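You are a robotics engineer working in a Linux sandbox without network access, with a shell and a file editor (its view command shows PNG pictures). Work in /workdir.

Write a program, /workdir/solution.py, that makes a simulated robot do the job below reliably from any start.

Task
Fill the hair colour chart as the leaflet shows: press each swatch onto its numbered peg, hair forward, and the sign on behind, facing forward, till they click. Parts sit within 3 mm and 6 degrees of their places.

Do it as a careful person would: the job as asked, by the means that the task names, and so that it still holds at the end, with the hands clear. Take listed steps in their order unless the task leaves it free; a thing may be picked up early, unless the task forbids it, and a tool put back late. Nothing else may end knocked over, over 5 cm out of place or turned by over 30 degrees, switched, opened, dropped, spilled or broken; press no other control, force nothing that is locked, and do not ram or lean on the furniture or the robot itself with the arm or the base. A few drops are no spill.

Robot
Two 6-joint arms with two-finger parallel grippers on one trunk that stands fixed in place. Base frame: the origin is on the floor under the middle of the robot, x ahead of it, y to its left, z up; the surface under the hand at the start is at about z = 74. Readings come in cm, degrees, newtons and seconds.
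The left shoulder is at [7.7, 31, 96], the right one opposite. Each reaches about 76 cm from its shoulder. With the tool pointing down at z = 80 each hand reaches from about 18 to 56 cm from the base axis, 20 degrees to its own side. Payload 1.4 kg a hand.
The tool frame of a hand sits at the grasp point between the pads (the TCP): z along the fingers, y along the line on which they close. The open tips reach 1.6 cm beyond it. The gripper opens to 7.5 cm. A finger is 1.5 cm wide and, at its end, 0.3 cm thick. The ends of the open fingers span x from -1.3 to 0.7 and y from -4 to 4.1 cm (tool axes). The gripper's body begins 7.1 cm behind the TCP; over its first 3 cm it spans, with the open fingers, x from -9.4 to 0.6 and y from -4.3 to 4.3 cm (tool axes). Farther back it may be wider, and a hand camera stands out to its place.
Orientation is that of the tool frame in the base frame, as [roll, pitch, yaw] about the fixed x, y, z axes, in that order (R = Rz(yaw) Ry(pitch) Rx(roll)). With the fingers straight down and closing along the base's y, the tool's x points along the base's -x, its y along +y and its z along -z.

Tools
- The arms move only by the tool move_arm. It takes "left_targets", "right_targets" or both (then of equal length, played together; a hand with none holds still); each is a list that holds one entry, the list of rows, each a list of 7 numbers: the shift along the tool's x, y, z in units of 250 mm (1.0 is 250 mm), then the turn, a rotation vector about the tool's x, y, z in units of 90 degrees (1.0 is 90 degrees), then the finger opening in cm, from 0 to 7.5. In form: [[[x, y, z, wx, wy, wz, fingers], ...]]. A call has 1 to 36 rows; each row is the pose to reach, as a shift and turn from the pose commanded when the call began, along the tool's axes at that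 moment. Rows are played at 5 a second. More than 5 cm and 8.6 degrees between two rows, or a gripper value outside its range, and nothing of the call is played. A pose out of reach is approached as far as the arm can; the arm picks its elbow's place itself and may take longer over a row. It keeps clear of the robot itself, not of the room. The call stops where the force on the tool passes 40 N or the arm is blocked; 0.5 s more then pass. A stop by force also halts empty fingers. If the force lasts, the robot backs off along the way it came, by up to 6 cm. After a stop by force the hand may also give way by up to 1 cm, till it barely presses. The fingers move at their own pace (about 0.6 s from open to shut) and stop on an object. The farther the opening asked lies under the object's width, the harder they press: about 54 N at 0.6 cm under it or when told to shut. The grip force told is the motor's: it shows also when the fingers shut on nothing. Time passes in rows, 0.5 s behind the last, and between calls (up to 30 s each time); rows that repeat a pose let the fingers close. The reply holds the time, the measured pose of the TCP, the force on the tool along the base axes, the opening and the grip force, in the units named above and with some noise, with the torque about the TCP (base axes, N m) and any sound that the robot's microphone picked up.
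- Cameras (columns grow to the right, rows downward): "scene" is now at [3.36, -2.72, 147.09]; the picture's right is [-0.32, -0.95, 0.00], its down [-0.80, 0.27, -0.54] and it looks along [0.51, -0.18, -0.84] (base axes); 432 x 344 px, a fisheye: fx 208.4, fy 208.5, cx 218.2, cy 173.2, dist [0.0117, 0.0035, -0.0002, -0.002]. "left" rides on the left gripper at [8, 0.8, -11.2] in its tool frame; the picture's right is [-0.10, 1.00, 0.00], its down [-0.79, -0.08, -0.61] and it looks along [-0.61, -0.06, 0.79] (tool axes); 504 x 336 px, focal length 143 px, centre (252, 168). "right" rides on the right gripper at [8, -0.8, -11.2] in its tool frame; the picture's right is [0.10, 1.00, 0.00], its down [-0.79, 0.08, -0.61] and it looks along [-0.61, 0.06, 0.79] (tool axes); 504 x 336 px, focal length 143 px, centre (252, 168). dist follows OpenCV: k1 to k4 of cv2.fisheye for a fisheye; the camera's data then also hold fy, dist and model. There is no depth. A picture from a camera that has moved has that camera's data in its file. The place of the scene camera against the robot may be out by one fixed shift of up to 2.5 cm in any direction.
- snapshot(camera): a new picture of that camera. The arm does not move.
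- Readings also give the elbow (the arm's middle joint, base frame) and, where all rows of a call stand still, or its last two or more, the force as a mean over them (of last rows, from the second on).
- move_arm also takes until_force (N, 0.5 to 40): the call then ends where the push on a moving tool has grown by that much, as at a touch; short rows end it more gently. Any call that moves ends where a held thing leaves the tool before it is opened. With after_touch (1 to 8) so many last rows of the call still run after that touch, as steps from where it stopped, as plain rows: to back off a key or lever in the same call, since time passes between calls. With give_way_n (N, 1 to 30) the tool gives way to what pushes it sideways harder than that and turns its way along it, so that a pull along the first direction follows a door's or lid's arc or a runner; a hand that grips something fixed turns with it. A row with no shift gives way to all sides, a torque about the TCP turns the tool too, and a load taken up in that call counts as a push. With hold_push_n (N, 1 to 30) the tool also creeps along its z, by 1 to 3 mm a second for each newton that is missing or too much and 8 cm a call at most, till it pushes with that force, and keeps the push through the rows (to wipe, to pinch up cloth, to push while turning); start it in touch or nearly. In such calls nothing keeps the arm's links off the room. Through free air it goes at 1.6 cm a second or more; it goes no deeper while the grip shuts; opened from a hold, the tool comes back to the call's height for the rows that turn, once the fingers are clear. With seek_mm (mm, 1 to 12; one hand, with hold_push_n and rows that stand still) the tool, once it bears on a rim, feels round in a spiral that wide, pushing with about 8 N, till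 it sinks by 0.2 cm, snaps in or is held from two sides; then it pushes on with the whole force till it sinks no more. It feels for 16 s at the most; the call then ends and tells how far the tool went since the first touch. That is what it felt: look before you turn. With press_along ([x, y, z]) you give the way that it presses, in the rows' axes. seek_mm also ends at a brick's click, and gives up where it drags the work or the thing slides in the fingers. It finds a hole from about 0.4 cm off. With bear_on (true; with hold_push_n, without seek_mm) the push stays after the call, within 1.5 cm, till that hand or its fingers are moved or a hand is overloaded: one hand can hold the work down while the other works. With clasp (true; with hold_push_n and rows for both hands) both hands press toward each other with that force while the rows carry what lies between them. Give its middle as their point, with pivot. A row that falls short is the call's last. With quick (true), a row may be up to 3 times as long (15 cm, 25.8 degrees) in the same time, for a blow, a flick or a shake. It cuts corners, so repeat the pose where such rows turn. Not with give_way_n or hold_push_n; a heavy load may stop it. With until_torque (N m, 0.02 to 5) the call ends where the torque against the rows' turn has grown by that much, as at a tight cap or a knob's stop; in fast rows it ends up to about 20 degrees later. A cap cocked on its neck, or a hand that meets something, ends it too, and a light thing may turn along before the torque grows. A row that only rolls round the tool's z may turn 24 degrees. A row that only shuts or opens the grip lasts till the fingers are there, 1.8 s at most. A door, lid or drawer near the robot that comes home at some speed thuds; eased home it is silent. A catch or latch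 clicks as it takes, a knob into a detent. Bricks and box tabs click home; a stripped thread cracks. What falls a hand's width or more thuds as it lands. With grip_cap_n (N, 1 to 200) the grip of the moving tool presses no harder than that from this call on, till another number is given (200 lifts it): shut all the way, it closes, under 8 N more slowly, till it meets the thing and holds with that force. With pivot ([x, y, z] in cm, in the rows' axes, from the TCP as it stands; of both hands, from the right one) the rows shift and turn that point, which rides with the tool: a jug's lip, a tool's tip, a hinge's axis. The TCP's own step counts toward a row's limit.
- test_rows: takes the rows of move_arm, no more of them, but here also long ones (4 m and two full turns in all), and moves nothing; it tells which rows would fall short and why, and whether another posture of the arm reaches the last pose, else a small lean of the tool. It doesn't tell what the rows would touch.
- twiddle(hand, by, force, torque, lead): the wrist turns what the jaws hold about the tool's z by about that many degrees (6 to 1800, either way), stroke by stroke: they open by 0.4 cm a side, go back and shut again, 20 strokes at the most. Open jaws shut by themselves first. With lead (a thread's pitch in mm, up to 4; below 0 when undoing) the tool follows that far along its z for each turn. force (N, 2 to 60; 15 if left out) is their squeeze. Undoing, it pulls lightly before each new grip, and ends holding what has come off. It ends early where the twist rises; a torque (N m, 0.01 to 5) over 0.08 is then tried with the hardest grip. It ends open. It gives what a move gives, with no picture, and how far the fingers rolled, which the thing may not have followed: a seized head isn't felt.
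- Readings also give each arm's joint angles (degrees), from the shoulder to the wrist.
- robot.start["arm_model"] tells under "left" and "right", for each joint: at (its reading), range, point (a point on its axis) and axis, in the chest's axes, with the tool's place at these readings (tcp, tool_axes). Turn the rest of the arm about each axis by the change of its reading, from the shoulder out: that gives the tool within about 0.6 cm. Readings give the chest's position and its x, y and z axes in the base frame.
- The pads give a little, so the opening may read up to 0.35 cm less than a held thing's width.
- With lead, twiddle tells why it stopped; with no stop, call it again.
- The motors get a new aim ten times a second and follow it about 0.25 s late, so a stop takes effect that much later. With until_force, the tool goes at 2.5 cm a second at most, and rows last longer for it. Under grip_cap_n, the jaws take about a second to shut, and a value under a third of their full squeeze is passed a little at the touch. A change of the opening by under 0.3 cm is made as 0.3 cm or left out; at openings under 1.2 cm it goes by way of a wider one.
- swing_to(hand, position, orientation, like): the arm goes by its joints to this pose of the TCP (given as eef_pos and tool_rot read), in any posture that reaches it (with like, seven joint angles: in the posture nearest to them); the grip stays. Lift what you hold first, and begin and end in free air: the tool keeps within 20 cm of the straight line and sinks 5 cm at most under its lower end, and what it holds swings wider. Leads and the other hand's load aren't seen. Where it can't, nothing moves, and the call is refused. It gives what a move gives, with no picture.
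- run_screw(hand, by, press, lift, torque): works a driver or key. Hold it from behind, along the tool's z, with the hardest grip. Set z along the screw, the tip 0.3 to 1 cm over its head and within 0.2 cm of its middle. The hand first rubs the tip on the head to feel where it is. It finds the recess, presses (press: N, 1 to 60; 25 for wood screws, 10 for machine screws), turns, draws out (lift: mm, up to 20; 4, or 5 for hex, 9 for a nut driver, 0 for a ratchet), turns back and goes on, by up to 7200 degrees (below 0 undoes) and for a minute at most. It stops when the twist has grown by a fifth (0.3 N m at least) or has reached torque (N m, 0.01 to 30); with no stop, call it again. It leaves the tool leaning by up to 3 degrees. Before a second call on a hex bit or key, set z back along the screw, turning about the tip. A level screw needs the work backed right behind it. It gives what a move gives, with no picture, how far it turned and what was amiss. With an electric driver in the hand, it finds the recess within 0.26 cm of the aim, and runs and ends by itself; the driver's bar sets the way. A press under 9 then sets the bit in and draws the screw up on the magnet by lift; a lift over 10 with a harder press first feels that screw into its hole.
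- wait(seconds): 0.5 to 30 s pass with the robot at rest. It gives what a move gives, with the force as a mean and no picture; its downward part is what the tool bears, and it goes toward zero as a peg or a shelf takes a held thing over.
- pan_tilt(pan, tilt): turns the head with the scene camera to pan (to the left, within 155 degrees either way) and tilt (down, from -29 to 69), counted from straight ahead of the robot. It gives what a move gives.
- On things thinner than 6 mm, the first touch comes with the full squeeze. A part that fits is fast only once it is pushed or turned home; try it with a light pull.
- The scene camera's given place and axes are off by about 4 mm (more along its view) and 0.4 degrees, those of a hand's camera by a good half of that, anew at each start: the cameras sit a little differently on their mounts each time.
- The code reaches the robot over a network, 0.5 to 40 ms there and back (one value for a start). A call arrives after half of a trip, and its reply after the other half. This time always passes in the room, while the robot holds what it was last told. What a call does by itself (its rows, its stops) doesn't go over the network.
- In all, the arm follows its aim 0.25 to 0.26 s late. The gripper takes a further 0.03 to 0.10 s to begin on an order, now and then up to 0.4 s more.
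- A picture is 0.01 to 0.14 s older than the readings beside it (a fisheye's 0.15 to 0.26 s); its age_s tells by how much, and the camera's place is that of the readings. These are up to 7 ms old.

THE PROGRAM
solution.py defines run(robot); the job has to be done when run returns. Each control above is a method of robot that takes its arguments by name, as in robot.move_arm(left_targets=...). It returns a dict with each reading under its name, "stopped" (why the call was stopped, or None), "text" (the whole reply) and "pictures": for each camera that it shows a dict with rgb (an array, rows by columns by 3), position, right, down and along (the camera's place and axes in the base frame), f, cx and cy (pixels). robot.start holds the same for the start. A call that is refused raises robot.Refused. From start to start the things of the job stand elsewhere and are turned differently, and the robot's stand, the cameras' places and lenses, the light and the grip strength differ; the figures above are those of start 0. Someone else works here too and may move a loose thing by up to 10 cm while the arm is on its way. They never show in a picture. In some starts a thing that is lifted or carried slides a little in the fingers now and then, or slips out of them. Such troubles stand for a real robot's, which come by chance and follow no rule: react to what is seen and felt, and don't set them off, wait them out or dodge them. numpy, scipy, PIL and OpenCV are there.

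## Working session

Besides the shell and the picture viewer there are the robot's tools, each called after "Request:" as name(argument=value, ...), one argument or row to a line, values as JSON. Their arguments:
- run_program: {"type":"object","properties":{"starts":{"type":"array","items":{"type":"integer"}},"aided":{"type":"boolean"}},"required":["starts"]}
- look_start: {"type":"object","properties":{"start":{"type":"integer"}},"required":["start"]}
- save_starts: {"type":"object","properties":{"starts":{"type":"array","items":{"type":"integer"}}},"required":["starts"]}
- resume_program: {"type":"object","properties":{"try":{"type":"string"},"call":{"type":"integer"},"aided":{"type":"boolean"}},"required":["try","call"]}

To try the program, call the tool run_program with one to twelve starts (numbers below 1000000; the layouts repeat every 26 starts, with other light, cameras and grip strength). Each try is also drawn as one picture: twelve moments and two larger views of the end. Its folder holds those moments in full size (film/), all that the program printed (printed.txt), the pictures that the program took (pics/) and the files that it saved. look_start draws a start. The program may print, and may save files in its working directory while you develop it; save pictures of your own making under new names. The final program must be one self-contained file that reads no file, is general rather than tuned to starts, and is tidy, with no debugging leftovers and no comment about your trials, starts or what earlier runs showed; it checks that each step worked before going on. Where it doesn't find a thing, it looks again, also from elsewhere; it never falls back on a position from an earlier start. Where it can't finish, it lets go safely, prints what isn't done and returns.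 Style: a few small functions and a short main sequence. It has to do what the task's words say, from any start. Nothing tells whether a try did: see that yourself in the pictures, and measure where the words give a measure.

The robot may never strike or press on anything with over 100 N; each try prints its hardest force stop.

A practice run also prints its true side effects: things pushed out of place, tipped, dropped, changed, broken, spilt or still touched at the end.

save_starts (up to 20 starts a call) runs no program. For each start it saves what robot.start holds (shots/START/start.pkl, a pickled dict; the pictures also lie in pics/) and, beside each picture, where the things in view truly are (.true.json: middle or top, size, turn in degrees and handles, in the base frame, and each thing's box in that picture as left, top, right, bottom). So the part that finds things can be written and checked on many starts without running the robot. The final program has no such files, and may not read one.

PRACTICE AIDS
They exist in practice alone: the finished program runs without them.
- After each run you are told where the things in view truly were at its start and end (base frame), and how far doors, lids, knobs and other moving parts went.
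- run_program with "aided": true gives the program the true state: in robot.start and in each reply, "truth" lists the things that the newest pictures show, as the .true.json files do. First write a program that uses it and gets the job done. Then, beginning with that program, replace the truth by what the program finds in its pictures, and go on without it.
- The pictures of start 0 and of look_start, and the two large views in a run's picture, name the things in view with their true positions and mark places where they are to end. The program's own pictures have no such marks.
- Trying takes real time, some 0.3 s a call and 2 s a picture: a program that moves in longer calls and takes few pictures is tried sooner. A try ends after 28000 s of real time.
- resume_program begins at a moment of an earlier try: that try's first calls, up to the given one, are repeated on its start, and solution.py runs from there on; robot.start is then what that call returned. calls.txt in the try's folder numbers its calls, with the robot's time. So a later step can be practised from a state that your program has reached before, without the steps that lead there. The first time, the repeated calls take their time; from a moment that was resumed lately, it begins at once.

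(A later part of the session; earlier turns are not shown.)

```bash
cd /workdir/dev; cat p7_skills.py
```

```text
# ---------------------------------------------------------------- moving about and looking

def travel(arm, table, T, opening=None):
    """Go to T by the joints, drawing the hand up and back wherever it would come near something."""
    heights = cv2.dilate(table.heights(but=arm.load), disk(3))
    load = np.vstack([carry(arm.held, part_points(arm.load)), *part_hulls(arm.load, arm.held)]) if arm.load else np.zeros((1, 3))
    points = np.vstack([gripper_points(max(arm.opening, opening or 0)), load])
    goal = arm.joints_for(arm.within_reach(T))
    easing = np.sin(np.linspace(0, np.pi / 2, 2 + int(np.abs(goal - arm.q).max() / 4))[1:])
    tools = np.array([arm.true_pose(arm.q + (goal - arm.q) * part) for part in easing])
    inward = (arm.home - tools)[:, :3, 3] * (1, 1, 0)
    retreat = 0.4 * inward / np.linalg.norm(inward, axis=1, keepdims=True) + (0, 0, 0.8)
    options = pose(shift=retreat[:, None] * np.arange(25)[:, None]) @ tools[:, None]
    from_ends = np.linalg.norm((carry(tools, load)[:, None] - carry(np.array([arm.tool, tools[-1]]), load))[..., :2], axis=-1)
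    room = 1.5 + np.minimum(from_ends.max(2).min(1), 4.5) * bool(arm.load)      # a load may droop in the fingers
    needed = np.argmax(np.minimum(clearance(heights, carry(options, points)), room[:, None]), axis=1)
    index = np.arange(len(tools))
    lifts = (needed - np.maximum(2 * np.abs(index - index[:, None]) - 2, 0)).max(1)
    arm.glide([np.clip(arm.joints_for(T), JOINT_LOW - 1, JOINT_HIGH + 1) for T in options[index, lifts]], opening)


def park(arms, table):
    for arm in arms:
        if not arm.parked:
            side = SIDES[arm.side]
            travel(arm, table, at(24, 48 * side, 96, 45 * side) @ DOWN)
            arm.rest()
            arm.parked = True


def see_board(arm, table, view):
    """The board's pose as this view shows it; the table's entry follows."""
    seated = [name for name in table.filled if name != SIGN]
    view = view.without(table.hulls([arm.load, *seated]) + (part_hulls(arm.load, arm.tool @ arm.held) if arm.load else []))
    edges, poses = board_edges(view.eye(table.board), table.filled), around(table.board, 0.9, 2, 3)
    start = poses[np.argmax(view.edge_scores(poses, edges, 1.5))]
    fit = view.fit(table.board, edges, (0.4, 0.4, 2, 0.5, 0.5, 0.25), start, (4, 3, 2, 1.5))
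    if fit.share < 0.6 or fit.count < 30:
        raise Setback("the board is not where it was")
    table.board = levelled(fit.pose, BOARD_Z)
    return fit.pose


def along_table(T, spread):
    """A fit's spread, given along the table's axes, in the frame T."""
    return np.sqrt(np.square(np.reshape(spread, (2, 3))) @ np.square(T[:3, :3])).ravel()


def fit_part(view, name, T, posture):
    edges, poses = part_edges(name, view.eye(T), posture), around(T, 2.5, 8, 8) if name == SIGN else around(T, 1.5, 24, 6)
    start = poses[np.argmax(view.edge_scores(poses, edges, 1.2))]
    return view.fit(T, edges, along_table(T, (0.5, 0.5, 10, 1, 1, 0.15)), start)


def shows_socket(view, T):
    """Whether the clip's upper face bears the dark slot instead of a number."""
    points = grid(span(1, 0.1), span(0.6, 0.1), [CLIP_SIZE[2]])
    slot = (np.abs(points[:, :2]) < (0.75, 0.35)).all(1)
    return np.corrcoef(sample(view.grey, view.project(T, drooped(points))), slot)[0, 1] < -0.72


def find_swatch(view, table, name):
    """Posture and pose of a loose swatch: its colours tell roughly where it is, its clip's edges exactly."""
    T, near = table.parts[name], copy.copy(view)
    near.hidden = view.hidden | 1 - view.covered([carry(T, corners((0, 0, 0), (22, 22, 0)))], 15)
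    colours, view = Colours(near, table), view.without(table.hulls(but=table.parts))
    T, score = colours.refine(name, T, ((3, 30, 6), (0.5, 6, 3)))
    fits = [fit_part(view, name, T, posture) for posture in (UPRIGHT, ON_SIDE, UPSIDE_DOWN)]
    if table.postures[name] != STRANDED:
        if fits[UPSIDE_DOWN].share > 0.65 and shows_socket(view, fits[UPSIDE_DOWN].pose):
            return UPSIDE_DOWN, fits[UPSIDE_DOWN].pose
        if score > 0.1 and fits[ON_SIDE].share > max(fits[UPRIGHT].share + 0.1, 0.8):
            return ON_SIDE, fits[ON_SIDE].pose
        if score > 0.1 and fits[UPRIGHT].share > 0.65:
            if colours.hair_name(name, T) != name:
                raise Setback(f"another swatch lies where the {name} was")
            return UPRIGHT, fits[UPRIGHT].pose
    reverse = colours.refine(name, T @ at(y=-7.4, yaw=180), ((1.5, 24, 4),))[0]       # colours miss a clip on the white board
    ends = [(fit, T) for fit in fits] + [(fit_part(view, name, reverse, posture), reverse) for posture in (UPRIGHT, ON_SIDE)]
    fit, T = max(ends, key=lambda end: end[0].count - 15 * sum(gap(end[1], miss)[0] < 2.5 for miss in table.misses))
    if fit.count < 17 and score < 0.1:
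        raise Setback(f"the {name} is not where it was")
    return STRANDED, T if fit.count < 17 else fit.pose


def find_sign(view, table):
    guesses = table.parts[SIGN] @ inv(SIGN_POSTURES[table.postures[SIGN]]) @ SIGN_POSTURES
    fits = [fit_part(view, SIGN, T, posture) for posture, T in enumerate(guesses)]
    posture = int(np.argmax(np.add([fit.share for fit in fits], (0.1, 0, 0))))
    if fits[posture].share < 0.65:
        raise Setback("the sign is not where it was")
    return posture, fits[posture].pose


def find_part(view, table, name):
    """Search the hand camera's view for a loose part near where it was last seen; the table's entries follow."""
    table.postures[name], table.parts[name] = find_sign(view, table) if name == SIGN else find_swatch(view, table, name)
    return table.parts[name]


def check_part(view, name, T, posture):
    """A closer look at a part just found; in the hand's shadow the earlier pose may be the better one."""
    fit = view.fit(T, part_edges(name, view.eye(T), posture), along_table(T, (0.3, 0.3, 2, 0.2, 0.2, 0.1)))
    if fit.share < 0.45:
        raise Setback(f"the {name} has been moved")
    return fit.pose if fit.share > 0.8 else T


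def holds(arm):
    """Whether the fingers stand as far apart as the part in them is wide."""
    if arm.posture == STRANDED:
        return 1.2 < arm.opening < 3.1
    if arm.load == SIGN and arm.posture != UPRIGHT:
        return 1.4 < arm.opening < 2.4
    return abs(arm.opening - (CLIP_SIZE[2] if arm.posture == ON_SIDE else WIDTH[arm.load == SIGN])) < 0.35


def has_slid(arm, view):
    """Whether the held clip shows elsewhere than it did when the fingers closed."""
    x, y, width, height = cv2.boundingRect(view.covered([carry(arm.tool @ arm.held, corners((0, 0, 0.1), (1.9, 1.6, 1.6)))]))
    then, now = (np.log(v.grey + 15) - cv2.GaussianBlur(np.log(v.grey + 15), (0, 0), 2) for v in (arm.as_taken, view))
    match = cv2.matchTemplate(now[y - 14:y + height + 14, x:x + width], then[y:y + height, x:x + width], cv2.TM_CCOEFF_NORMED)
    return max(match.max(), 0.35) > match[12:17].max() + 0.1


def see_load(arm, view):
    """Check that the part is still in the hand; it is no longer trusted once it has slid."""
    if not holds(arm):
        raise Setback(f"the {arm.load} is not in the hand")
    if arm.load == SIGN:
        T = arm.tool @ arm.held
        firm, loose = (view.fit(T, part_edges(SIGN, view.eye(T)), spread, reaches=(5, 4, 3, 2, 1.5))
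                       for spread in ((0.3, 1, 0.3, 0.3, 0.05, 0.03), (0.3, 5, 0.3, 0.5, 0.05, 0.5)))
        turned = gap(T, loose.pose)[1]
        fit = loose if turned > 2.5 else firm
        slid = fit.share < 0.6 or turned > 8
        arm.held = arm.held if slid else inv(arm.tool) @ fit.pose
    else:
        slid = has_slid(arm, view)
    if slid and arm.slides < 2:        # shadows can feign a slide, so not for ever
        arm.trusted, arm.slides = False, arm.slides + 1


def calibration_poses(arm, table, count):
    """Joint positions, as unlike each other as can be, from which the hand camera sees the board."""
    x, y, z, yaw, lean, tilt = np.random.default_rng(0).uniform((28, -10, 81, -130, -12, -15), (62, 40, 87, 130, 12, 40), (6000, 6)).T
    tools = at(x, y * SIDES[arm.side], z, yaw) @ pose(np.c_[lean, -tilt, 0 * x]) @ DOWN
    right, down, depth = carry(inv(tools @ arm.mount), [table.board[:3, 3]])[:, 0].T
    good = (depth > 13) & (depth < 28) & (np.abs(right) < 0.9 * depth) & (np.abs(down / depth + 0.35) < 0.35)
    q = arm.joints_for(tools[good & (effort(arm, tools, 7.5, cv2.dilate(table.heights(), disk(10)) + 2, spare=4) < 0.6)])
    chosen = [q[0]]
    while len(chosen) < count:
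        chosen.append(q[np.argmax(np.linalg.norm((q - np.array(chosen)[:, None]) * (1.5, 1, 0.7, 1, 1, 0.6), axis=2).min(0))])
    return chosen


def calibrate(arm, table):
    """Learn where the hand truly is by looking at the board from many postures."""
    todo, sightings, misfits = calibration_poses(arm, table, 10), [], []
    fingers_found, board = False, table.board
    while todo:
        travel(arm, table, arm.true_pose(todo.pop(np.argmin([np.abs(q - arm.q).max() for q in todo]))), 7.5)
        fingers_found = fingers_found or arm.find_fingers()
        view, spread = arm.look(), (5, 5, 5, 4, 4, 3)
        edges = board_edges(view.eye(board), table.filled)
        poses = view.camera @ pose(grid(span(10, 1), span(10, 1), span(6, 3))) @ inv(view.camera) @ board
        fit = view.fit(board, edges, spread, poses[np.argmax(view.edge_scores(poses, edges[::3], 2))], (8, 6, 4, 3, 2))
        fit = view.fit(fit.pose, board_edges(view.eye(fit.pose), table.filled), spread)
        if fingers_found and fit.share > 0.75 and fit.count > 150:
            sightings.append((arm.q, arm.lag, board @ inv(fit.pose) @ arm.tool))
            misfits = arm.calibrate(sightings)
    if len(misfits) < 6 or np.sort(misfits)[-2] > 0.35:
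        raise Setback(f"the {arm.side} arm's views of the board do not agree")


# ---------------------------------------------------------------- handling the parts

def in_line(held):
    """A part's pose in the tool frame once the pads have turned and centred it."""
    across = np.argmax(np.abs(held[1, :3]))
    axis = held[:3, across]
    turn, centre = np.cross(axis, (0, np.sign(axis[1]), 0)), carry(held, (0, 0, PINCH_HEIGHT[across == 1]))
    sine = np.linalg.norm(turn) + 1e-9
    return pose(turn / sine * np.degrees(np.arcsin(sine)), centre * (1, 0, 1)) @ at(*-centre) @ held


def tip_into_hand(arm, T, grip):
    """Draw the far sign's top towards the robot till it lies along the fingers; returns its new pose."""
    for tipped in np.linspace(0, abs(grip.lean), 5)[1:]:
        tool, opening = hook(grip, tipped)
        arm.straight(T @ tool, opening)
    arm.straight(T @ tool @ at(z=0.6))
    return T @ tool @ at(z=0.6) @ inv(grasp(SIGN, grip._replace(lean=0))[0])


def approach(arm, table, name, T, tool):
    """Lower the open fingers round a part, looking once more on the way; returns the part's pose."""
    posture = table.postures[name]
    arm.straight(arm.within_reach(at(z=3.5) @ T @ tool))
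    if posture == STRANDED:     # the fingers stay above the pegs, and may come to rest on other swatches
        T = at(z=0.25) @ T
    else:
        T = check_part(arm.look(), name, T, posture)
    arm.settle(arm.within_reach(at(z=1.7 if name != SIGN and posture == UPRIGHT else 2.8) @ T @ tool), 0.25)
    if arm.settle(T @ tool, 0.25, 2 if posture == STRANDED else 4) > 0.55 and posture != STRANDED:
        raise Setback(f"the fingers do not get to the {name}")
    return T


def pick(arm, table, name, grip):
    """Close the fingers on a part; tells False if the closer look shows that it needs another grasp."""
    (tool, opening), posture = grasp(name, grip), table.postures[name]
    planned = table.parts[name]
    travel(arm, table, at(z=7) @ planned @ tool, opening)
    T = find_part(arm.look(), table, name)
    turned = gap(planned, T)[1] > (8 if grip.lean or grip.skew else 45)
    if turned or table.postures[name] != posture or joint_margin(arm.joints_for(T @ tool)) < -2:
        return False
    T = approach(arm, table, name, T, tool)
    if name == SIGN and posture == UPRIGHT and grip.lean:
        T = tip_into_hand(arm, T, grip)
    if name != SIGN and grip.lean:      # the lower finger has to stay on the table, or the upper one misses the clip
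        arm.glide([arm.joints_to(at(z=-0.035 * abs(grip.lean)) @ T @ tool)] * 2, 3.6, 0)
        arm.play([arm.aim] * 3, 0)
    arm.set_grip(0)
    arm.load, arm.held, arm.source, arm.posture, arm.clicks = name, in_line(inv(arm.tool) @ T), T, posture, 0
    if name != SIGN and not holds(arm):
        arm.posture = STRANDED
    if not holds(arm):
        table.misses.append(T)
        raise Setback(f"the fingers missed the {name}")
    arm.as_taken, arm.trusted = arm.look(), not grip.lean and arm.posture != STRANDED
    return True


def let_go(arm):
    is_sign, arm.load = arm.load == SIGN, None
    arm.set_grip(arm.opening + 1.1)
    arm.rise(4.5 if is_sign else 3.5)


def topple(arm, table, spot):
    """Stand a fallen swatch on its hair, a little past upright, and let it tip over."""
    tool = spot @ TOPPLING[arm.posture] @ inv(arm.held)
    travel(arm, table, at(z=3) @ tool)
    arm.settle(tool, 0.3, 2)
    table.parts.pop(arm.load, None)
    arm.load = None
    arm.set_grip(7.5)
    arm.rise(6)


def hand_over(giver, table, T, taker, grip):
    """Hold the fallen sign upright in the air and take its panel with the other hand."""
    travel(giver, table, T @ inv(giver.held))
    giver.settle(T @ inv(giver.held), 0.3, 2)
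    if not holds(giver):
        raise Setback("the sign is not in the hand")
    table.parts[SIGN], table.postures[SIGN] = giver.tool @ giver.held, UPRIGHT
    if not pick(taker, table, SIGN, grip):
        raise Setback("the sign has turned in the hand")
    giver.load = None
    giver.set_grip(SIGN_FOOT[2] + 1.5)
    giver.straight(giver.tool @ at(z=-4))
    taker.rise(3.5)
    park([giver], table)


def set_down(arm, table, spot):
    name, tool = arm.load, spot @ inv(arm.held)
    travel(arm, table, at(z=3.5) @ tool)
    arm.straight(at(z=1) @ tool)
    arm.glide([arm.joints_to(at(z=z) @ tool) for z in (0.7, 0.4, 0.15, -0.1)])
    if arm.posture == STRANDED:
        table.parts.pop(name, None)
    else:
        table.parts[name], table.postures[name] = levelled(arm.tool @ arm.held, TABLE_Z), arm.posture
    let_go(arm)


def see_place(arm, table):
    view = arm.look()
    see_load(arm, view)
    return see_board(arm, table, view) @ at(*PLACES[arm.load])


def height_over(arm, place):
    return (inv(place) @ arm.tool @ arm.held)[2, 3]


def drop_onto_peg(arm, place):
    """Lower the part, circling lightly if it bears on the peg; tells whether it went down over it."""
    def path(points):
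        return [arm.joints_to(place @ at(*point) @ inv(arm.held)) for point in points]

    arm.glide(path([(0, 0, z) for z in (1.2, 0.9, 0.5, 0.1)]))
    for radius in (0.5, 0.8):
        if height_over(arm, place) > 0.3 and not arm.clicks:
            turn = np.linspace(0, 8 * np.pi, 34)
            reach = radius * np.sin(turn / 8)
            arm.glide(path(np.c_[reach * np.cos(turn), reach * np.sin(turn), 0 * turn + 0.2]))
    _, ahead, height = (inv(place) @ arm.tool @ arm.held)[:3, 3]
    return height < PEG_TOP - 0.3 and abs(ahead) < 0.45      # farther off, it has gone down beside the peg


def pressing_force(q, newtons, slack):
    """A downward force, slanted just enough that the soft arm's aim need not lead it too far."""
    give, down = jacobian(q) @ yielding(q), np.array([0, 0, -newtons])
    forces = down + np.outer(np.linspace(0, 1, 21), [*np.linalg.lstsq(give[:, :2], -give @ down, rcond=None)[0], 0])
    return forces[np.argmin(np.maximum(np.linalg.norm(forces @ give.T, axis=1), slack + 0.25 * np.linalg.norm(forces, axis=1)))]


def press(arm, place):
    """Push harder and harder until the part clicks, and again with more slant if the arm is stopped."""
    q = arm.joints_for(at(z=-height_over(arm, place)) @ arm.tool)
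    for slack in (5.5, 3):
        with contextlib.suppress(Setback):
            for newtons in (7, 13, 18, 22, 26, 29, 32):
                if not arm.clicks:
                    arm.glide([q], lead=yielding(q) @ pressing_force(q, newtons, slack))
            break
    arm.play([arm.q])


def seat(arm, table):
    """Bring the part over its peg and press it on; one that does not click has to be grasped anew."""
    travel(arm, table, at(z=3.5) @ table.place(arm.load) @ inv(arm.held))
    place = see_place(arm, table)
    for nudge in (0, 0, 0.2, -0.2):
        if arm.trusted:
            arm.trusted = arm.settle(place @ at(0, nudge, 1.6) @ inv(arm.held), 0.2) < 1.2
            place = see_place(arm, table)
        if not arm.trusted:
            break
        if drop_onto_peg(arm, place @ at(0, nudge)) or arm.clicks:
            press(arm, place)
            break
        arm.rise(1.2)
    arm.trusted = False
    leave_seated(arm, table) if arm.clicks else arm.rise(1.2)


def leave_seated(arm, table):
    table.filled.append(arm.load)
    table.parts.pop(arm.load, None)
    arm.slides = 0
    let_go(arm)


# ---------------------------------------------------------------- sliding the board

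def best_hold(arms, table, handles, grips, opening):
    """The arm and tool pose for the best of the handles (start, end, extra cost)."""
    heights, options = table.heights(board=False), []
    for arm, (start, end, extra), grip in itertools.product(arms, handles, grips):
        tool = grasp(None, grip)[0]
        cost = sum(effort(arm, (T @ tool)[None], opening, room, spare=4)[0] for T, room in ((start, heights), (end, 0 * heights)))
        options.append((cost + extra + awkwardness(None, grip), arm, start @ tool))
    cost, arm, tool = min(options, key=lambda option: option[0])
    if cost == np.inf:
        raise Setback("the board is out of reach")
    return arm, tool


def slide_board(arms, table, way, length, lift):
    """Move the tools along the table with just the force that the board needs, easing its weight."""
    starts, table.stale = [arm.tool for arm in arms], True
    newtons, done = 4.0, np.zeros(len(arms))
    with contextlib.suppress(Setback):
        while done.mean() < length - 0.4 and newtons < 18:
            before = done
            for arm, start, ahead in zip(arms, starts, done - done.mean()):
                q = arm.joints_for(at(*way * min(before.mean() + 1.5, length)) @ start)
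                arm.glide([q], lead=yielding(q) @ np.r_[way, lift] * (newtons - ahead))
            done = np.array([(arm.tool - start)[:2, 3] @ way for arm, start in zip(arms, starts)])
            newtons += 1.0 * (done.mean() < before.mean() + 0.5)
    for arm in arms:
        arm.play([arm.q])
    table.board = at(*way * done.mean()) @ table.board


def pull_board(arms, table, shift):
    """Draw the board nearer by a free peg that lies ahead of its middle."""
    way = shift / np.linalg.norm(shift)
    pegs = [table.board @ at(*peg) @ at(z=-0.3) for peg in [PLACES[name] for name in SWATCHES if name not in table.filled] + [*SIGN_PEGS]]
    leads = [(peg - table.board)[:2, 3] for peg in pegs]
    handles = [(peg, at(*shift + way) @ peg, 0.4 * abs(lead @ (way[1], -way[0])) - 0.1 * lead @ way) for peg, lead in zip(pegs, leads)]
    arm, tool = best_hold(arms, table, handles, SWATCH_GRIPS, 3)
    park([other for other in arms if other is not arm], table)
    travel(arm, table, at(z=4) @ tool, 3)
    hold = inv(table.board) @ tool
    tool = see_board(arm, table, arm.look()) @ hold
    arm.settle(at(z=1.2) @ tool, 0.2)
    arm.settle(tool, 0.15, 2)
    arm.set_grip(0)
    if abs(arm.opening - PEG_SIZE[0]) > 0.3:
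        raise Setback("the fingers missed the peg")
    slide_board([arm], table, way, np.linalg.norm(shift) + 1, 0.4)
    arm.set_grip(3)
    arm.rise(4)


def push_board_back(arms, table):
    """Push the board to where it stood, with a hand at each end of its near edge: one alone is too weak."""
    edge, width = near_edge(table.board)
    way = edge[:2, 0]
    length = (table.home - table.board)[:2, 3] @ way + 1.8
    if length < 3:
        raise Setback("the board has gone sideways")
    for arm in arms:
        side = SIDES[arm.side]
        end = edge @ at(-0.5, side * (width / 2 - 2))
        grips = [grip._replace(lean=lean) for grip in SWATCH_GRIPS for lean in (-12, 0, 12)]
        leaning_apart = [grip for grip in grips if grasp(None, grip)[0][1, 2] * side < -0.2]
        tool = at(*-1.2 * way) @ best_hold([arm], table, [(end, end @ at(length), 0)], leaning_apart, 0)[1]
        travel(arm, table, at(z=4) @ tool, 0)
        arm.straight(at(z=2) @ tool)
        if arm.settle(tool, 0.2, 2) > 0.8:
            raise Setback("the fingers do not get to the board's edge")
    slide_board(arms, table, way, length, 0.2)
    for arm in arms:
        arm.straight(at(*-way, 4) @ arm.tool)
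```

```bash
cd /workdir/dev; cat p8_main.py; cat p3_arm.py
```

```text
# ---------------------------------------------------------------- the job

def look_over(robot, arms, table, needed=()):
    """Park the arms and map the table, from further head positions if something is missing."""
    park(arms, table)
    wanted = [name for name in PLACES if name not in table.filled + [arm.load for arm in arms]]
    for pan, tilt in HEAD_VIEWS:
        robot.pan_tilt(pan=pan, tilt=tilt)
        robot.wait(seconds=0.5)
        with contextlib.suppress(Setback):
            table.survey(robot.snapshot(camera="scene")["pictures"]["scene"], wanted)
            if all(name in table.parts for name in needed if name in wanted):
                return
    raise Setback(f"the head camera does not find {', '.join(needed) or 'the board'}")


def back_off(arms, table):
    """After a setback: open a hand that holds nothing loose, and lift it clear."""
    for arm in arms:
        with contextlib.suppress(Setback):
            if arm.load and arm.clicks:
                leave_seated(arm, table)
            if not holds(arm):
                arm.load = None
            if not arm.parked:
                arm.set_grip(0 if arm.load else max(arm.opening + 1, 3))
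                arm.rise(5)


def persist(robot, arms, table, step, tries):
    """Run a step until it reports that it is done, looking the table over after each setback."""
    for _ in range(tries):
        try:
            if table.stale:
                look_over(robot, arms, table)
            if step():
                return True
        except (Setback, robot.Refused) as setback:
            print(f"Looking again: {setback}")
            back_off(arms, table)
            table.stale = True
    return False


def get_ready(robot, arms, table):
    """Calibrate both arms; it only counts if the board stayed put meanwhile."""
    board = table.board
    for arm in arms:
        calibrate(arm, table)
        park([arm], table)
    look_over(robot, arms, table)
    return gap(board, table.board)[0] < 0.6


def fetch(robot, arms, table, name):
    if name not in table.parts:
        look_over(robot, arms, table, [name])
    shift = board_shift(arms, table, [part for part in PLACES if part not in table.filled])
    if shift.any() and table.pulls < 3:
        table.pulls += 1
        pull_board(arms, table, shift)
    else:
        posture = table.postures[name]
        if name == SIGN and posture != UPRIGHT:
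            arm, grip = fallen_sign_grasp(arms, table)
        else:
            arm, grip = Route(arms, table, name, posture).first_grasp(table.parts[name])
        park([other for other in arms if other is not arm], table)
        if pick(arm, table, name, grip):
            arm.rise(3.5)


def deliver(arm, arms, table):
    if arm.load == SIGN and arm.posture != UPRIGHT:
        return hand_over(arm, table, *Route(arms, table, SIGN).meeting(arm))
    route = Route(arms, table, arm.load, arm.posture)
    spot = route.next_spot(arm, must_rest=not arm.trusted)
    if spot is not None:
        set_down(arm, table, spot)
    elif arm.posture in TOPPLING:
        topple(arm, table, route.toppling_spot(arm))
    else:
        seat(arm, table)


def advance(robot, arms, table, name):
    """Bring a part one move nearer to its place; tells whether it now sits there."""
    if name not in table.filled:
        holder = next((arm for arm in arms if arm.load), None)
        deliver(holder, arms, table) if holder else fetch(robot, arms, table, name)
    return name in table.filled


def tidy_up(arms, table):
    """Set down what is still held, put the board back and take the hands away; tells whether all that is done."""
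    for arm in arms:
        if arm.load == SIGN and arm.posture != UPRIGHT:
            set_down(arm, table, arm.source)
        elif arm.load:
            set_down(arm, table, Route(arms, table, arm.load).next_spot(arm, must_rest=True))
    astray = gap(table.board, table.home)[0] > 4.3
    push_board_back(arms, table) if astray else park(arms, table)
    return not astray


def run(robot):
    arms, table = [Arm(robot, side) for side in SIDES], Table()
    if persist(robot, arms, table, lambda: get_ready(robot, arms, table), 4):
        for name in PLACES:
            if not persist(robot, arms, table, lambda: advance(robot, arms, table, name), 30):
                break
    tidy = persist(robot, arms, table, lambda: tidy_up(arms, table), 5)
    undone = [name for name in PLACES if name not in table.filled] + ["putting the board back"] * (not tidy)
    print(f"Not done: {', '.join(undone)}" if undone else "The chart is complete.")

# ---------------------------------------------------------------- one arm

STIFFNESS = np.array([1.2, 1.2, 1.2, 0.17, 0.17, 0.17])        # N m per degree
FRICTION = np.array([0.21, 0.8, 0.48, 0.39, 0.3, 0.3])         # degrees by which a joint trails its aim
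MOUNT_SPREAD = (0.15, 0.15, 0.15, 0.2, 0.2, 0.3)
# Calibration: base pose (6), joint zeros (6), sag of three joints per N m, play of the base joint.
ERROR_SPREAD = np.array([0.15, 0.15, 0.05, 2.5, 2.5, 0.4, 1, 0.7, 0.7, 3, 3, 3, 0.06, 0.06, 0.15, 0.1])
ERROR_MEAN = np.array([0] * 12 + [0.07, 0.05, 0.05, 0.22])


def yielding(q):
    """Degrees by which each joint's aim must lead it, per newton that the tool is to exert."""
    return np.degrees(jacobian(q).T) / 100 / STIFFNESS[:, None]


def camera_pose(picture):
    axes = np.array([picture["right"], picture["down"], picture["along"]], float).T
    return pose(np.degrees(Rotation.from_matrix(axes).as_rotvec()), picture["position"])


class Arm:
    """Moves by joint angles, making up for the joints' friction and for what the readings miss."""

    def __init__(self, robot, side):
        self.robot, self.side = robot, side
        self.home = at(6, 30 * SIDES[side], 96)
        self.error = ERROR_MEAN.astype(float)
        self.q, self.lag, self.clicks = None, 0.0, 0
        self.load, self.held = None, None               # the part held and its pose in the tool frame
        self.source, self.posture = None, UPRIGHT       # where and how it lay
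        self.as_taken, self.trusted, self.slides, self.parked = None, False, 0, False
        self.read(robot.start)
        self.aim, self.grip = self.q, min(self.opening, 7.5)
        self.mount = inv(self.home @ forward(self.q)) @ camera_pose(robot.start["pictures"][side])

    def read(self, reply):
        a, sign = np.array(reply[self.side + "_joint angles"]), SIDES[self.side]
        q = np.array([-sign * a[0], a[1], a[3], a[4], -sign * (a[5] - 90), -sign * a[6]])
        miss = reply[self.side + "_eef_pos"] - (self.home @ forward(q))[:3, 3]
        q = q + np.linalg.pinv(jacobian(q), 0.05) @ miss
        if self.q is not None:
            self.lag = np.clip(self.lag - (q[0] - self.q[0]) / max(self.error[15], 0.05), -1, 1)
        self.q, self.opening, self.reply = q, reply[self.side + "_width"], reply
        self.clicks += sum(str(reply.get("heard")).count(sound) for sound in ("snap", "click"))

    def flex(self, q, error):
        """True joint angles less the read ones, without the base joint's play."""
        return error[6:12] + np.r_[0, error[12:15] * weight_torques(q)[1:4], 0, 0]

    def true_pose(self, q, lag=0.0, error=None):
        error = self.error if error is None else error
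        angles = q + self.flex(q, error) + np.eye(6)[0] * lag * error[15]
        return self.home @ from_vector(error[:6]) @ forward(angles)

    @property
    def tool(self):
        return self.true_pose(self.q, self.lag)

    def joints_for(self, T):
        """Joint readings at which the tool is truly at T (one pose or a stack)."""
        q = inverse(inv(self.home @ from_vector(self.error[:6])) @ T)
        return q - self.flex(q if q.ndim == 1 else np.array([0, 50, 60, 60, 0, 0]), self.error)

    def play(self, aims, grip=None):
        """Send joint aims to the motors, as rows no longer than the robot takes."""
        self.grip, self.parked = self.grip if grip is None else float(np.clip(grip, 0, 7.5)), False
        path = [self.aim]
        for aim in np.clip(aims, JOINT_LOW - 1, JOINT_HIGH + 1):
            distance, angle = gap(forward(path[-1]), forward(aim))
            count = 1 + int(max(distance / 3.5, angle / 6, np.abs(aim - path[-1]).max() / 6))
            path += list(np.linspace(path[-1], aim, count + 1)[1:])
        for first in range(1, len(path), 36):
            chunk = path[first:first + 36]
            steps = [to_vector(inv(forward(self.aim)) @ forward(aim)) for aim in chunk]
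            rows = [[*map(float, v[3:] / 25), *map(float, v[:3] / 90), self.grip] for v in steps]
            self.read(self.robot.move_arm(**{self.side + "_targets": [rows]}))
            self.aim = self.q if self.reply["stopped"] else chunk[-1]
            if self.reply["stopped"]:
                raise Setback(f"the {self.side} arm was stopped: {self.reply['stopped']}")

    def drag(self, step):
        """How far the aim must lead the joints to move them by this step."""
        friction = FRICTION * (1 + 0.06 * np.eye(6)[1] * (weight_torques(self.q)[1] - 10))
        return friction * np.clip(step / 0.08, -1, 1)

    def glide(self, path, grip=None, hold=1, lead=0.0):
        """Move through joint positions; with a lead, the motors bear on whatever is in touch."""
        if joint_margin(path[-1], JOINT_LOW) < -2.5:
            raise Setback(f"the {self.side} arm cannot reach that far")
        aims = [q + lead + self.drag(q - previous) for q, previous in zip(path, [self.q, *path])]
        self.play(aims + aims[-1:] * hold, grip)

    def joints_to(self, T):
        """Like joints_for, but taking up the base joint's play from where it is now."""
        q = self.joints_for(T)
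        step = q[0] - (self.q[0] + self.lag * self.error[15])
        q[0] = self.q[0] if abs(step) < 0.05 else q[0] + np.sign(step) * self.error[15]
        return q

    def within_reach(self, T):
        """T, drawn towards the arm's base as far as the elbow needs."""
        inward = (self.home - T)[:2, 3] / np.linalg.norm((self.home - T)[:2, 3])
        poses = at(*np.outer(inward, np.arange(0, 12, 0.2))) @ T
        return poses[np.argmax(self.joints_for(poses)[:, 2] > EASY_LOW[2] + 3)]

    def straight(self, T, grip=None, lead=0.0):
        """Move the tool along a straight line."""
        start = self.tool
        v = to_vector(inv(start) @ T)
        count = 1 + int(max(np.linalg.norm(v[3:]) / 1.5, np.linalg.norm(v[:3]) / 4.5))
        self.glide([self.joints_to(start @ from_vector(v * k / count)) for k in range(1, count + 1)], grip, 0, lead)

    def rise(self, height):
        self.straight(self.within_reach(at(z=height) @ self.tool))

    def settle(self, T, tolerance, tries=4):
        """Close in on T, urging on the joints that stick; returns the distance left."""
        lead = np.zeros(6)
        for attempt in range(tries):
            distance, angle = gap(self.tool, T)
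            if distance < tolerance and angle < 1:
                break
            if attempt == 2 and distance > 0.4:
                self.rest()
            step = self.joints_to(T) - self.q
            self.straight(T, lead=lead)
            left = self.joints_to(T) - self.q
            lead = np.where(left * step > 0, lead + np.clip(0.7 * left, -0.5, 0.5), 0)
        return gap(self.tool, T)[0]

    def set_grip(self, opening):
        self.play([self.q] * 4, opening)

    def rest(self):
        """Tell the robot the present pose outright, so that rows count from a known aim."""
        T = self.home @ forward(self.q)
        angles = Rotation.from_matrix(T[:3, :3]).as_euler("xyz", degrees=True)
        self.aim = self.q
        self.read(self.robot.swing_to(hand=self.side, position=T[:3, 3].tolist(), orientation=angles.tolist(),
                                      like=self.reply[self.side + "_joint angles"]))

    def look(self, masked=True):
        self.play([self.q])
        if self.q[2] < EASY_LOW[2] + 6:      # the camera of a stretched arm is slow to come to rest
            self.read(self.robot.wait(seconds=2))
        view = View(self.robot.snapshot(camera=self.side)["pictures"][self.side], self.tool @ self.mount)
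        return view.without([carry(self.tool, hull) for hull in gripper_hulls(self.opening)] if masked else [])

    def find_fingers(self):
        """Correct the camera's mount by where it sees the fingers."""
        fit = self.look(masked=False).fit(self.tool, finger_edges(self.opening), MOUNT_SPREAD, reaches=(6, 4, 3, 2, 1.5))
        if fit.share > 0.75:
            self.mount = inv(fit.pose) @ self.tool @ self.mount
        return fit.share > 0.75

    def calibrate(self, sightings):
        """Fit the arm's errors to (joints, play, true tool pose) triples; returns each one's misfit."""
        def misfits(error):
            return np.array([to_vector(inv(self.true_pose(q, lag, error)) @ T) for q, lag, T in sightings])

        def residuals(error):
            return np.r_[(misfits(error) / (0.15, 0.15, 0.15, 0.07, 0.07, 0.07)).ravel(), (error - ERROR_MEAN) / ERROR_SPREAD]

        self.error = least_squares(residuals, self.error, loss="soft_l1", f_scale=1.5, max_nfev=20).x
        return np.linalg.norm(misfits(self.error)[:, 3:], axis=1)
```

```bash
cd /workdir/dev; cat p1_geometry.py; cat p5_table.py
```

```text
"""Fill the hair colour chart: twelve swatches and the sign are pressed onto their pegs.

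The head camera maps the table. Each arm calibrates itself on the board, and its hand camera
guides every grasp and insertion. Units are cm and degrees; poses are 4 x 4 matrices.
"""
import contextlib
import copy
import itertools
from collections import namedtuple

import cv2
import numpy as np
from scipy.optimize import least_squares, linear_sum_assignment
from scipy.spatial.transform import Rotation

# ---------------------------------------------------------------- the things of the job

TABLE_Z = 74.0
BOARD_SIZE = (31.0, 23.0, 1.4)      # frame: middle of the top, x to the right, y to the back
BOARD_Z = TABLE_Z + BOARD_SIZE[2]
PEG_SIZE = (1.36, 0.58, 0.64)
PEG_TOP = 0.8                       # a part that misses its peg rests at this height
CLIP_SIZE = (2.6, 1.8, 1.8)         # frame: middle of the underside, hair along -y
HAIR_END = -6.5
HAIR_DROOP = 10                     # upside down, a swatch tips onto its hair by this angle
SIGN_FOOT = (17.0, 2.2, 1.8)        # frame: middle of the underside, lettering towards -y
SIGN_PANEL = (16.9, 0.5, 5.0)
SIGN_HEIGHT = SIGN_FOOT[2] + SIGN_PANEL[2]

# In the leaflet's order: the back row from the left, then the front row.
SWATCHES = ("black", "chestnut", "copper", "golden", "platinum", "slate grey",
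            "cherry red", "rose pink", "violet", "ink blue", "teal", "moss green")
HAIR_SWEEP = dict(zip(SWATCHES, (0.15, -0.06, 0.06, -0.11, 0.1, -0.33, 0.05, 0.03, -0.09, -0.14, 0.03, -0.1)))   # x per length
SIGN = "sign"
PLACES = {name: ((i % 6 - 2.5) * 4.9, 5.8 if i < 6 else -3.6, 0.0) for i, name in enumerate(SWATCHES)}
PLACES[SIGN] = (0.0, 9.9, 0.0)
SIGN_PEGS = ((-5.0, 9.9, 0.0), (5.0, 9.9, 0.0))
DOT_OFFSET, DOT_RADIUS = -5.0, 0.9
# How a swatch lies; a stranded one is on the board or across other things.
UPRIGHT, ON_SIDE, UPSIDE_DOWN, STRANDED = range(4)


class Setback(Exception):
    """A step did not work; the caller looks again and retries."""


# ---------------------------------------------------------------- poses

def pose(turn=(0, 0, 0), shift=(0, 0, 0)):
    """Pose(s) from rotation vector(s) and shift(s)."""
    turn, shift = np.broadcast_arrays(np.asarray(turn, float), np.asarray(shift, float))
    T = np.zeros(turn.shape[:-1] + (4, 4))
    T[..., :3, :3] = Rotation.from_rotvec(np.radians(turn.reshape(-1, 3))).as_matrix().reshape(T[..., :3, :3].shape)
    T[..., :3, 3], T[..., 3, 3] = shift, 1
    return T


def at(x=0.0, y=0.0, z=0.0, yaw=0.0):
    x, y, z, yaw = np.broadcast_arrays(x, y, z, yaw)
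    return pose(np.stack([0 * yaw, 0 * yaw, yaw], -1), np.stack([x, y, z], -1))


def from_vector(v):
    return pose(v[..., :3], v[..., 3:])


def to_vector(T):
    return np.r_[np.degrees(Rotation.from_matrix(T[:3, :3]).as_rotvec()), T[:3, 3]]


def inv(T):
    return np.linalg.inv(T)


def carry(T, points):
    """Points mapped by a pose, or by each of a stack of poses."""
    moved = np.asarray(points, float) @ np.swapaxes(T[..., :3, :3], -1, -2)
    return moved + (T[..., None, :3, 3] if T.ndim > 2 else T[:3, 3])


def yaw_of(T):
    return np.degrees(np.arctan2(T[1, 0], T[0, 0]))


def levelled(T, z):
    return at(T[0, 3], T[1, 3], z, yaw_of(T))


def around(T, shift, turn, steps):
    """Poses on a grid round T, shifted and turned on the table."""
    moves = grid(span(shift, shift / steps), span(shift, shift / steps), span(turn, turn / steps))
    return at(*(T[:3, 3] + moves * (1, 1, 0)).T, moves[:, 2]) @ at(*-T[:3, 3]) @ T


def gap(A, B):
    """Distance and angle between two poses."""
    v = to_vector(inv(A) @ B)
    return np.linalg.norm(v[3:]), np.linalg.norm(v[:3])


def grid(*axes):
    return np.array(list(itertools.product(*axes)), float)


def span(half, step):
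    return np.arange(-round(half / step), round(half / step) + 1) * step


# ---------------------------------------------------------------- the arm's kinematics

SIDES = {"left": 1, "right": -1}
JOINT_AXES = (2, 1, 1, 1, 0, 2)
LINKS = np.array([[2, 0, 0], [0, 0, 26.4], [-6, 0, 24.5], [0, 0, 7.4], [0, 0, 0], [4.39, 0, 16.62]])
LINK_LOADS = ((1, 1.5, (0, 0, 13)), (2, 1.0, (-4, 0, 12)), (3, 0.9, (0, 0, 7)), (5, 0.75, (1.5, 0, 6)))
JOINT_LOW = np.array([-100, -25, 27, -84, -80, -113])
JOINT_HIGH = np.array([100, 105, 160, 85, 80, 113])
EASY_LOW = JOINT_LOW + (0, 0, 12, 0, 0, 0)      # with a straighter elbow the hand is not where it reads


def link_frames(q):
    """Frames of the six links and of the tool, seen from the arm's base."""
    frames, T = [], np.eye(4)
    for angle, axis, link in zip(q, JOINT_AXES, LINKS):
        T = T @ pose(np.eye(3)[axis] * angle)
        frames.append(T)
        T = T @ pose(shift=link)
    return frames + [T]


def forward(q):
    return link_frames(q)[-1]


def inverse(T):
    """Joint angles for tool pose(s) seen from the arm's base; out of reach, the elbow passes its limit."""
    R = T[..., :3, :3]
    wrist = T[..., :3, 3] - R @ LINKS[5]
    swing = np.arctan2(wrist[..., 1], wrist[..., 0])
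    c, s = np.cos(swing)[..., None], np.sin(swing)[..., None]
    out, side, up = c * R[..., 0, :] + s * R[..., 1, :], c * R[..., 1, :] - s * R[..., 0, :], R[..., 2, :]
    pitch = np.arctan2(out[..., 2], up[..., 2]) % (2 * np.pi)
    r = np.hypot(wrist[..., 0], wrist[..., 1]) - LINKS[0, 0] - LINKS[3, 2] * np.sin(pitch)
    h = wrist[..., 2] - LINKS[3, 2] * np.cos(pitch)
    a, b = np.linalg.norm(LINKS[1:3], axis=1)
    crook = np.arctan2(-LINKS[2, 0], LINKS[2, 2])
    elbow = crook + np.arccos(np.clip((r * r + h * h - a * a - b * b) / (2 * a * b), -1, 1))
    bend = np.maximum(elbow, np.radians(JOINT_LOW[2] - 1)) - crook
    shoulder = np.arctan2(r, h) - np.arctan2(b * np.sin(bend), a + b * np.cos(bend))
    lean, roll = np.arcsin(np.clip(-side[..., 2], -1, 1)), np.arctan2(side[..., 0], side[..., 1])
    return np.degrees(np.stack([swing, shoulder, elbow, pitch - shoulder - bend - crook, lean, roll], -1))


def joint_margin(q, low=EASY_LOW):
    return np.minimum(q - low, JOINT_HIGH - q).min(-1)


def jacobian(q):
    """Tool shift per degree of each joint."""
    frames = link_frames(q)
    return np.radians([np.cross(T[:3, axis], frames[-1][:3, 3] - T[:3, 3])
                       for T, axis in zip(frames, JOINT_AXES)]).T


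def weight_torques(q):
    """Torques (N m) that the arm's own weight puts on its joints."""
    frames = link_frames(q)
    weights = [(link, carry(frames[link], point), mass) for link, mass, point in LINK_LOADS]
    return np.array([sum(mass * np.cross(point - T[:3, 3], [0, 0, -0.098]) @ T[:3, axis]
                         for link, point, mass in weights if link >= joint)
                     for joint, (T, axis) in enumerate(zip(frames, JOINT_AXES))])



# ---------------------------------------------------------------- what lies where

HEAD_VIEWS = ((0, 55), (14, 50), (-14, 50))
SIGN_POSTURES = pose([(0, 0, 0), (100, 0, 0), (-100, 0, 0)], [(0, 0, 0), (0, 0, 1.4), (0, 0, 1.4)])      # upright, face down, face up


def disk(diameter):
    return cv2.getStructuringElement(cv2.MORPH_ELLIPSE, (round(diameter / CELL) | 1,) * 2)


def clearance(heights, points):
    """How far the lowest of each set of points lies above a height map."""
    column, row = np.moveaxis(np.clip(np.round(map_cells(points)), 0, np.subtract(heights.shape[::-1], 1)).astype(int), -1, 0)
    return (points[..., 2] - heights[row, column]).min(-1)


class Table:
    """The poses of the board and the loose parts, and the room that other things take."""

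    def __init__(self):
        self.board, self.parts, self.filled = None, {}, []
        self.postures = dict.fromkeys(PLACES, UPRIGHT)
        self.misses = []                        # where a part was thought to be but the fingers found none
        self.home, self.pulls = None, 0         # where the board stood at first, and how often it was drawn nearer
        self.head_drop, self.stale = None, True
        self.foreign = np.zeros(MAP_POINTS.shape[:2], bool)

    def place(self, name):
        return self.board @ at(*PLACES[name])

    def board_hull(self):
        return carry(self.board, corners((0, 0, -BOARD_SIZE[2]), BOARD_SIZE))

    def hulls(self, but=()):
        poses = {**self.parts, **{name: self.place(name) for name in self.filled}}
        return [hull for name, T in poses.items() if name not in but for hull in part_hulls(name, T)]

    def heights(self, but=None, board=True):
        """A height map; foreign things at the back (the leaflet) count as rising steeply."""
        depth = cv2.distanceTransform(np.uint8(self.foreign & (MAP_POINTS[..., 0] > 60)), cv2.DIST_L2, 3) * CELL
        heights, hulls = np.float32(TABLE_Z + np.minimum(3 * depth, 27)), self.hulls([but])
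        if board and self.board is not None:
            pegs = [corners(peg, np.multiply(PEG_SIZE, (1, 1, 2))) for peg in (*PLACES.values(), *SIGN_PEGS) if peg != PLACES[SIGN]]
            hulls += [self.board_hull(), *carry(self.board, pegs)]
        for hull in sorted(hulls, key=lambda hull: hull[:, 2].max()):
            cv2.fillConvexPoly(heights, cv2.convexHull(np.round(map_cells(hull)).astype(np.int32)), float(hull[:, 2].max()))
        return heights

    def survey(self, picture, wanted):
        """Update the board's and the wanted parts' poses from a picture of the head camera."""
        if self.head_drop is None:      # the board's size tells how high the camera truly is
            self.head_drop = self.find_board(from_above(picture, 0), 1.5)[2, 3] - BOARD_Z
        view = from_above(picture, self.head_drop)
        self.board = levelled(self.find_board(view, 0.01), BOARD_Z)
        self.home, self.stale = self.board if self.home is None else self.home, False
        colours = Colours(view, self)
        known, postures, self.parts = self.parts, dict(self.postures), {}
        if SIGN in wanted:
            self.mask_foreign(colours, 11)
            self.find_sign(colours)
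        self.mask_foreign(colours, 5.5)
        self.find_swatches(colours, [name for name in wanted if name != SIGN])
        for name, T in self.parts.items():
            if name in known and np.less(gap(known[name], T), (1.0, 15)).all():
                self.parts[name], self.postures[name] = known[name], postures[name]

    def find_board(self, view, height_spread):
        x, y, yaw = grid(np.arange(26, 70), np.arange(-30, 31), np.arange(0, 180, 4)).T
        poses, outline = at(x, y, BOARD_Z, yaw), box_edges((0, 0, 0), (*BOARD_SIZE[:2], 0), None, -1, 4, 1, (2, 1))
        ways = poses[np.argmax(view.edge_scores(poses, outline, 3))] @ at(yaw=np.array([0, 180]))
        if self.filled:
            ways = [min(ways, key=lambda T: gap(T, self.board)[1])]
        fits = [view.fit(T, board_edges(view.eye(T), self.filled), (0.01, 0.01, 3, 1, 1, height_spread),
                         reaches=(5, 4, 3, 2, 2)) for T in ways]
        fit = max(fits, key=lambda fit: fit.share)
        if fit.share < 0.5:
            raise Setback("the board is not in sight")
        return fit.pose

    def mask_foreign(self, colours, width):
        """Mask the parts known so far, and all unknown things wider than this."""
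        view = colours.view
        odd = cv2.morphologyEx(np.uint8(colours.oddness > 0.4), cv2.MORPH_CLOSE, disk(0.7))
        foreign = cv2.morphologyEx(odd & ~view.covered(self.hulls() + [self.board_hull()], 7), cv2.MORPH_OPEN, disk(width))
        view.hidden, self.foreign = view.covered(self.hulls(but=self.filled), 5) | cv2.dilate(foreign, disk(0.7)), foreign > 0

    def odd_spots(self, colours, pitch):
        """Points of the table or board where the picture shows something else."""
        view, step = colours.view, round(pitch / CELL)
        points = np.dstack([MAP_POINTS, np.full(MAP_POINTS.shape[:2], TABLE_Z + 1)])[::step, ::step]
        pixels = view.project(np.eye(4), points)
        points = points[(sample(colours.oddness, pixels) > 0.2) & view.shows(pixels) & (points[..., 0] > 20) & (np.abs(points[..., 1]) < 57)]
        on_board = (np.abs(carry(inv(self.board), points)[:, :2]) < np.divide(BOARD_SIZE[:2], 2)).all(1)
        return np.c_[points[:, :2], np.where(on_board, BOARD_Z, TABLE_Z)]

    def find_sign(self, colours):
        spots = self.odd_spots(colours, 1.5)
        poses = at(*spots.T[..., None], np.arange(0, 360, 15)).reshape(-1, 4, 4)
        best = [poses[np.argmax(colours.likeness(SIGN, poses @ posture))] @ posture for posture in SIGN_POSTURES]
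        found = [colours.refine(SIGN, T, ((1.5, 12, 3), (0.5, 4, 3))) for T in best]
        posture = int(np.argmax(np.subtract([score for _, score in found], (0, 0.1, 0.1))))     # from here, lying may look like standing
        if found[posture][1] > 0.25:
            self.parts[SIGN], self.postures[SIGN] = found[posture][0], posture

    def find_swatches(self, colours, names):
        """Give each name its likeliest spot, the surest first; the board's print can deceive."""
        middles = at(*self.odd_spots(colours, 0.75).T[..., None], np.arange(0, 360, 15)).reshape(-1, 4, 4)
        poses = middles @ at(y=3)
        scores = np.array([colours.likeness(name, poses) - 0.15 * (poses[:, 2, 3] > TABLE_Z) for name in names])
        while scores.size and scores.max() > 0.08:
            index, best = np.unravel_index(np.argmax(scores), scores.shape)
            name = names[index]
            T = self.parts[name] = colours.refine(name, poses[best], ((0.6, 12, 3),))[0]
            self.postures[name] = STRANDED if T[2, 3] > TABLE_Z else UPRIGHT
            taken = carry(T, [(0, y, 0) for y in (0, -2, -4, -5.5)])[:, None, :2]
            scores[index] = -1
            for ends in (middles, poses):
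                scores[:, np.linalg.norm(ends[:, :2, 3] - taken, axis=-1).min(0) < 1.7] = -1
```

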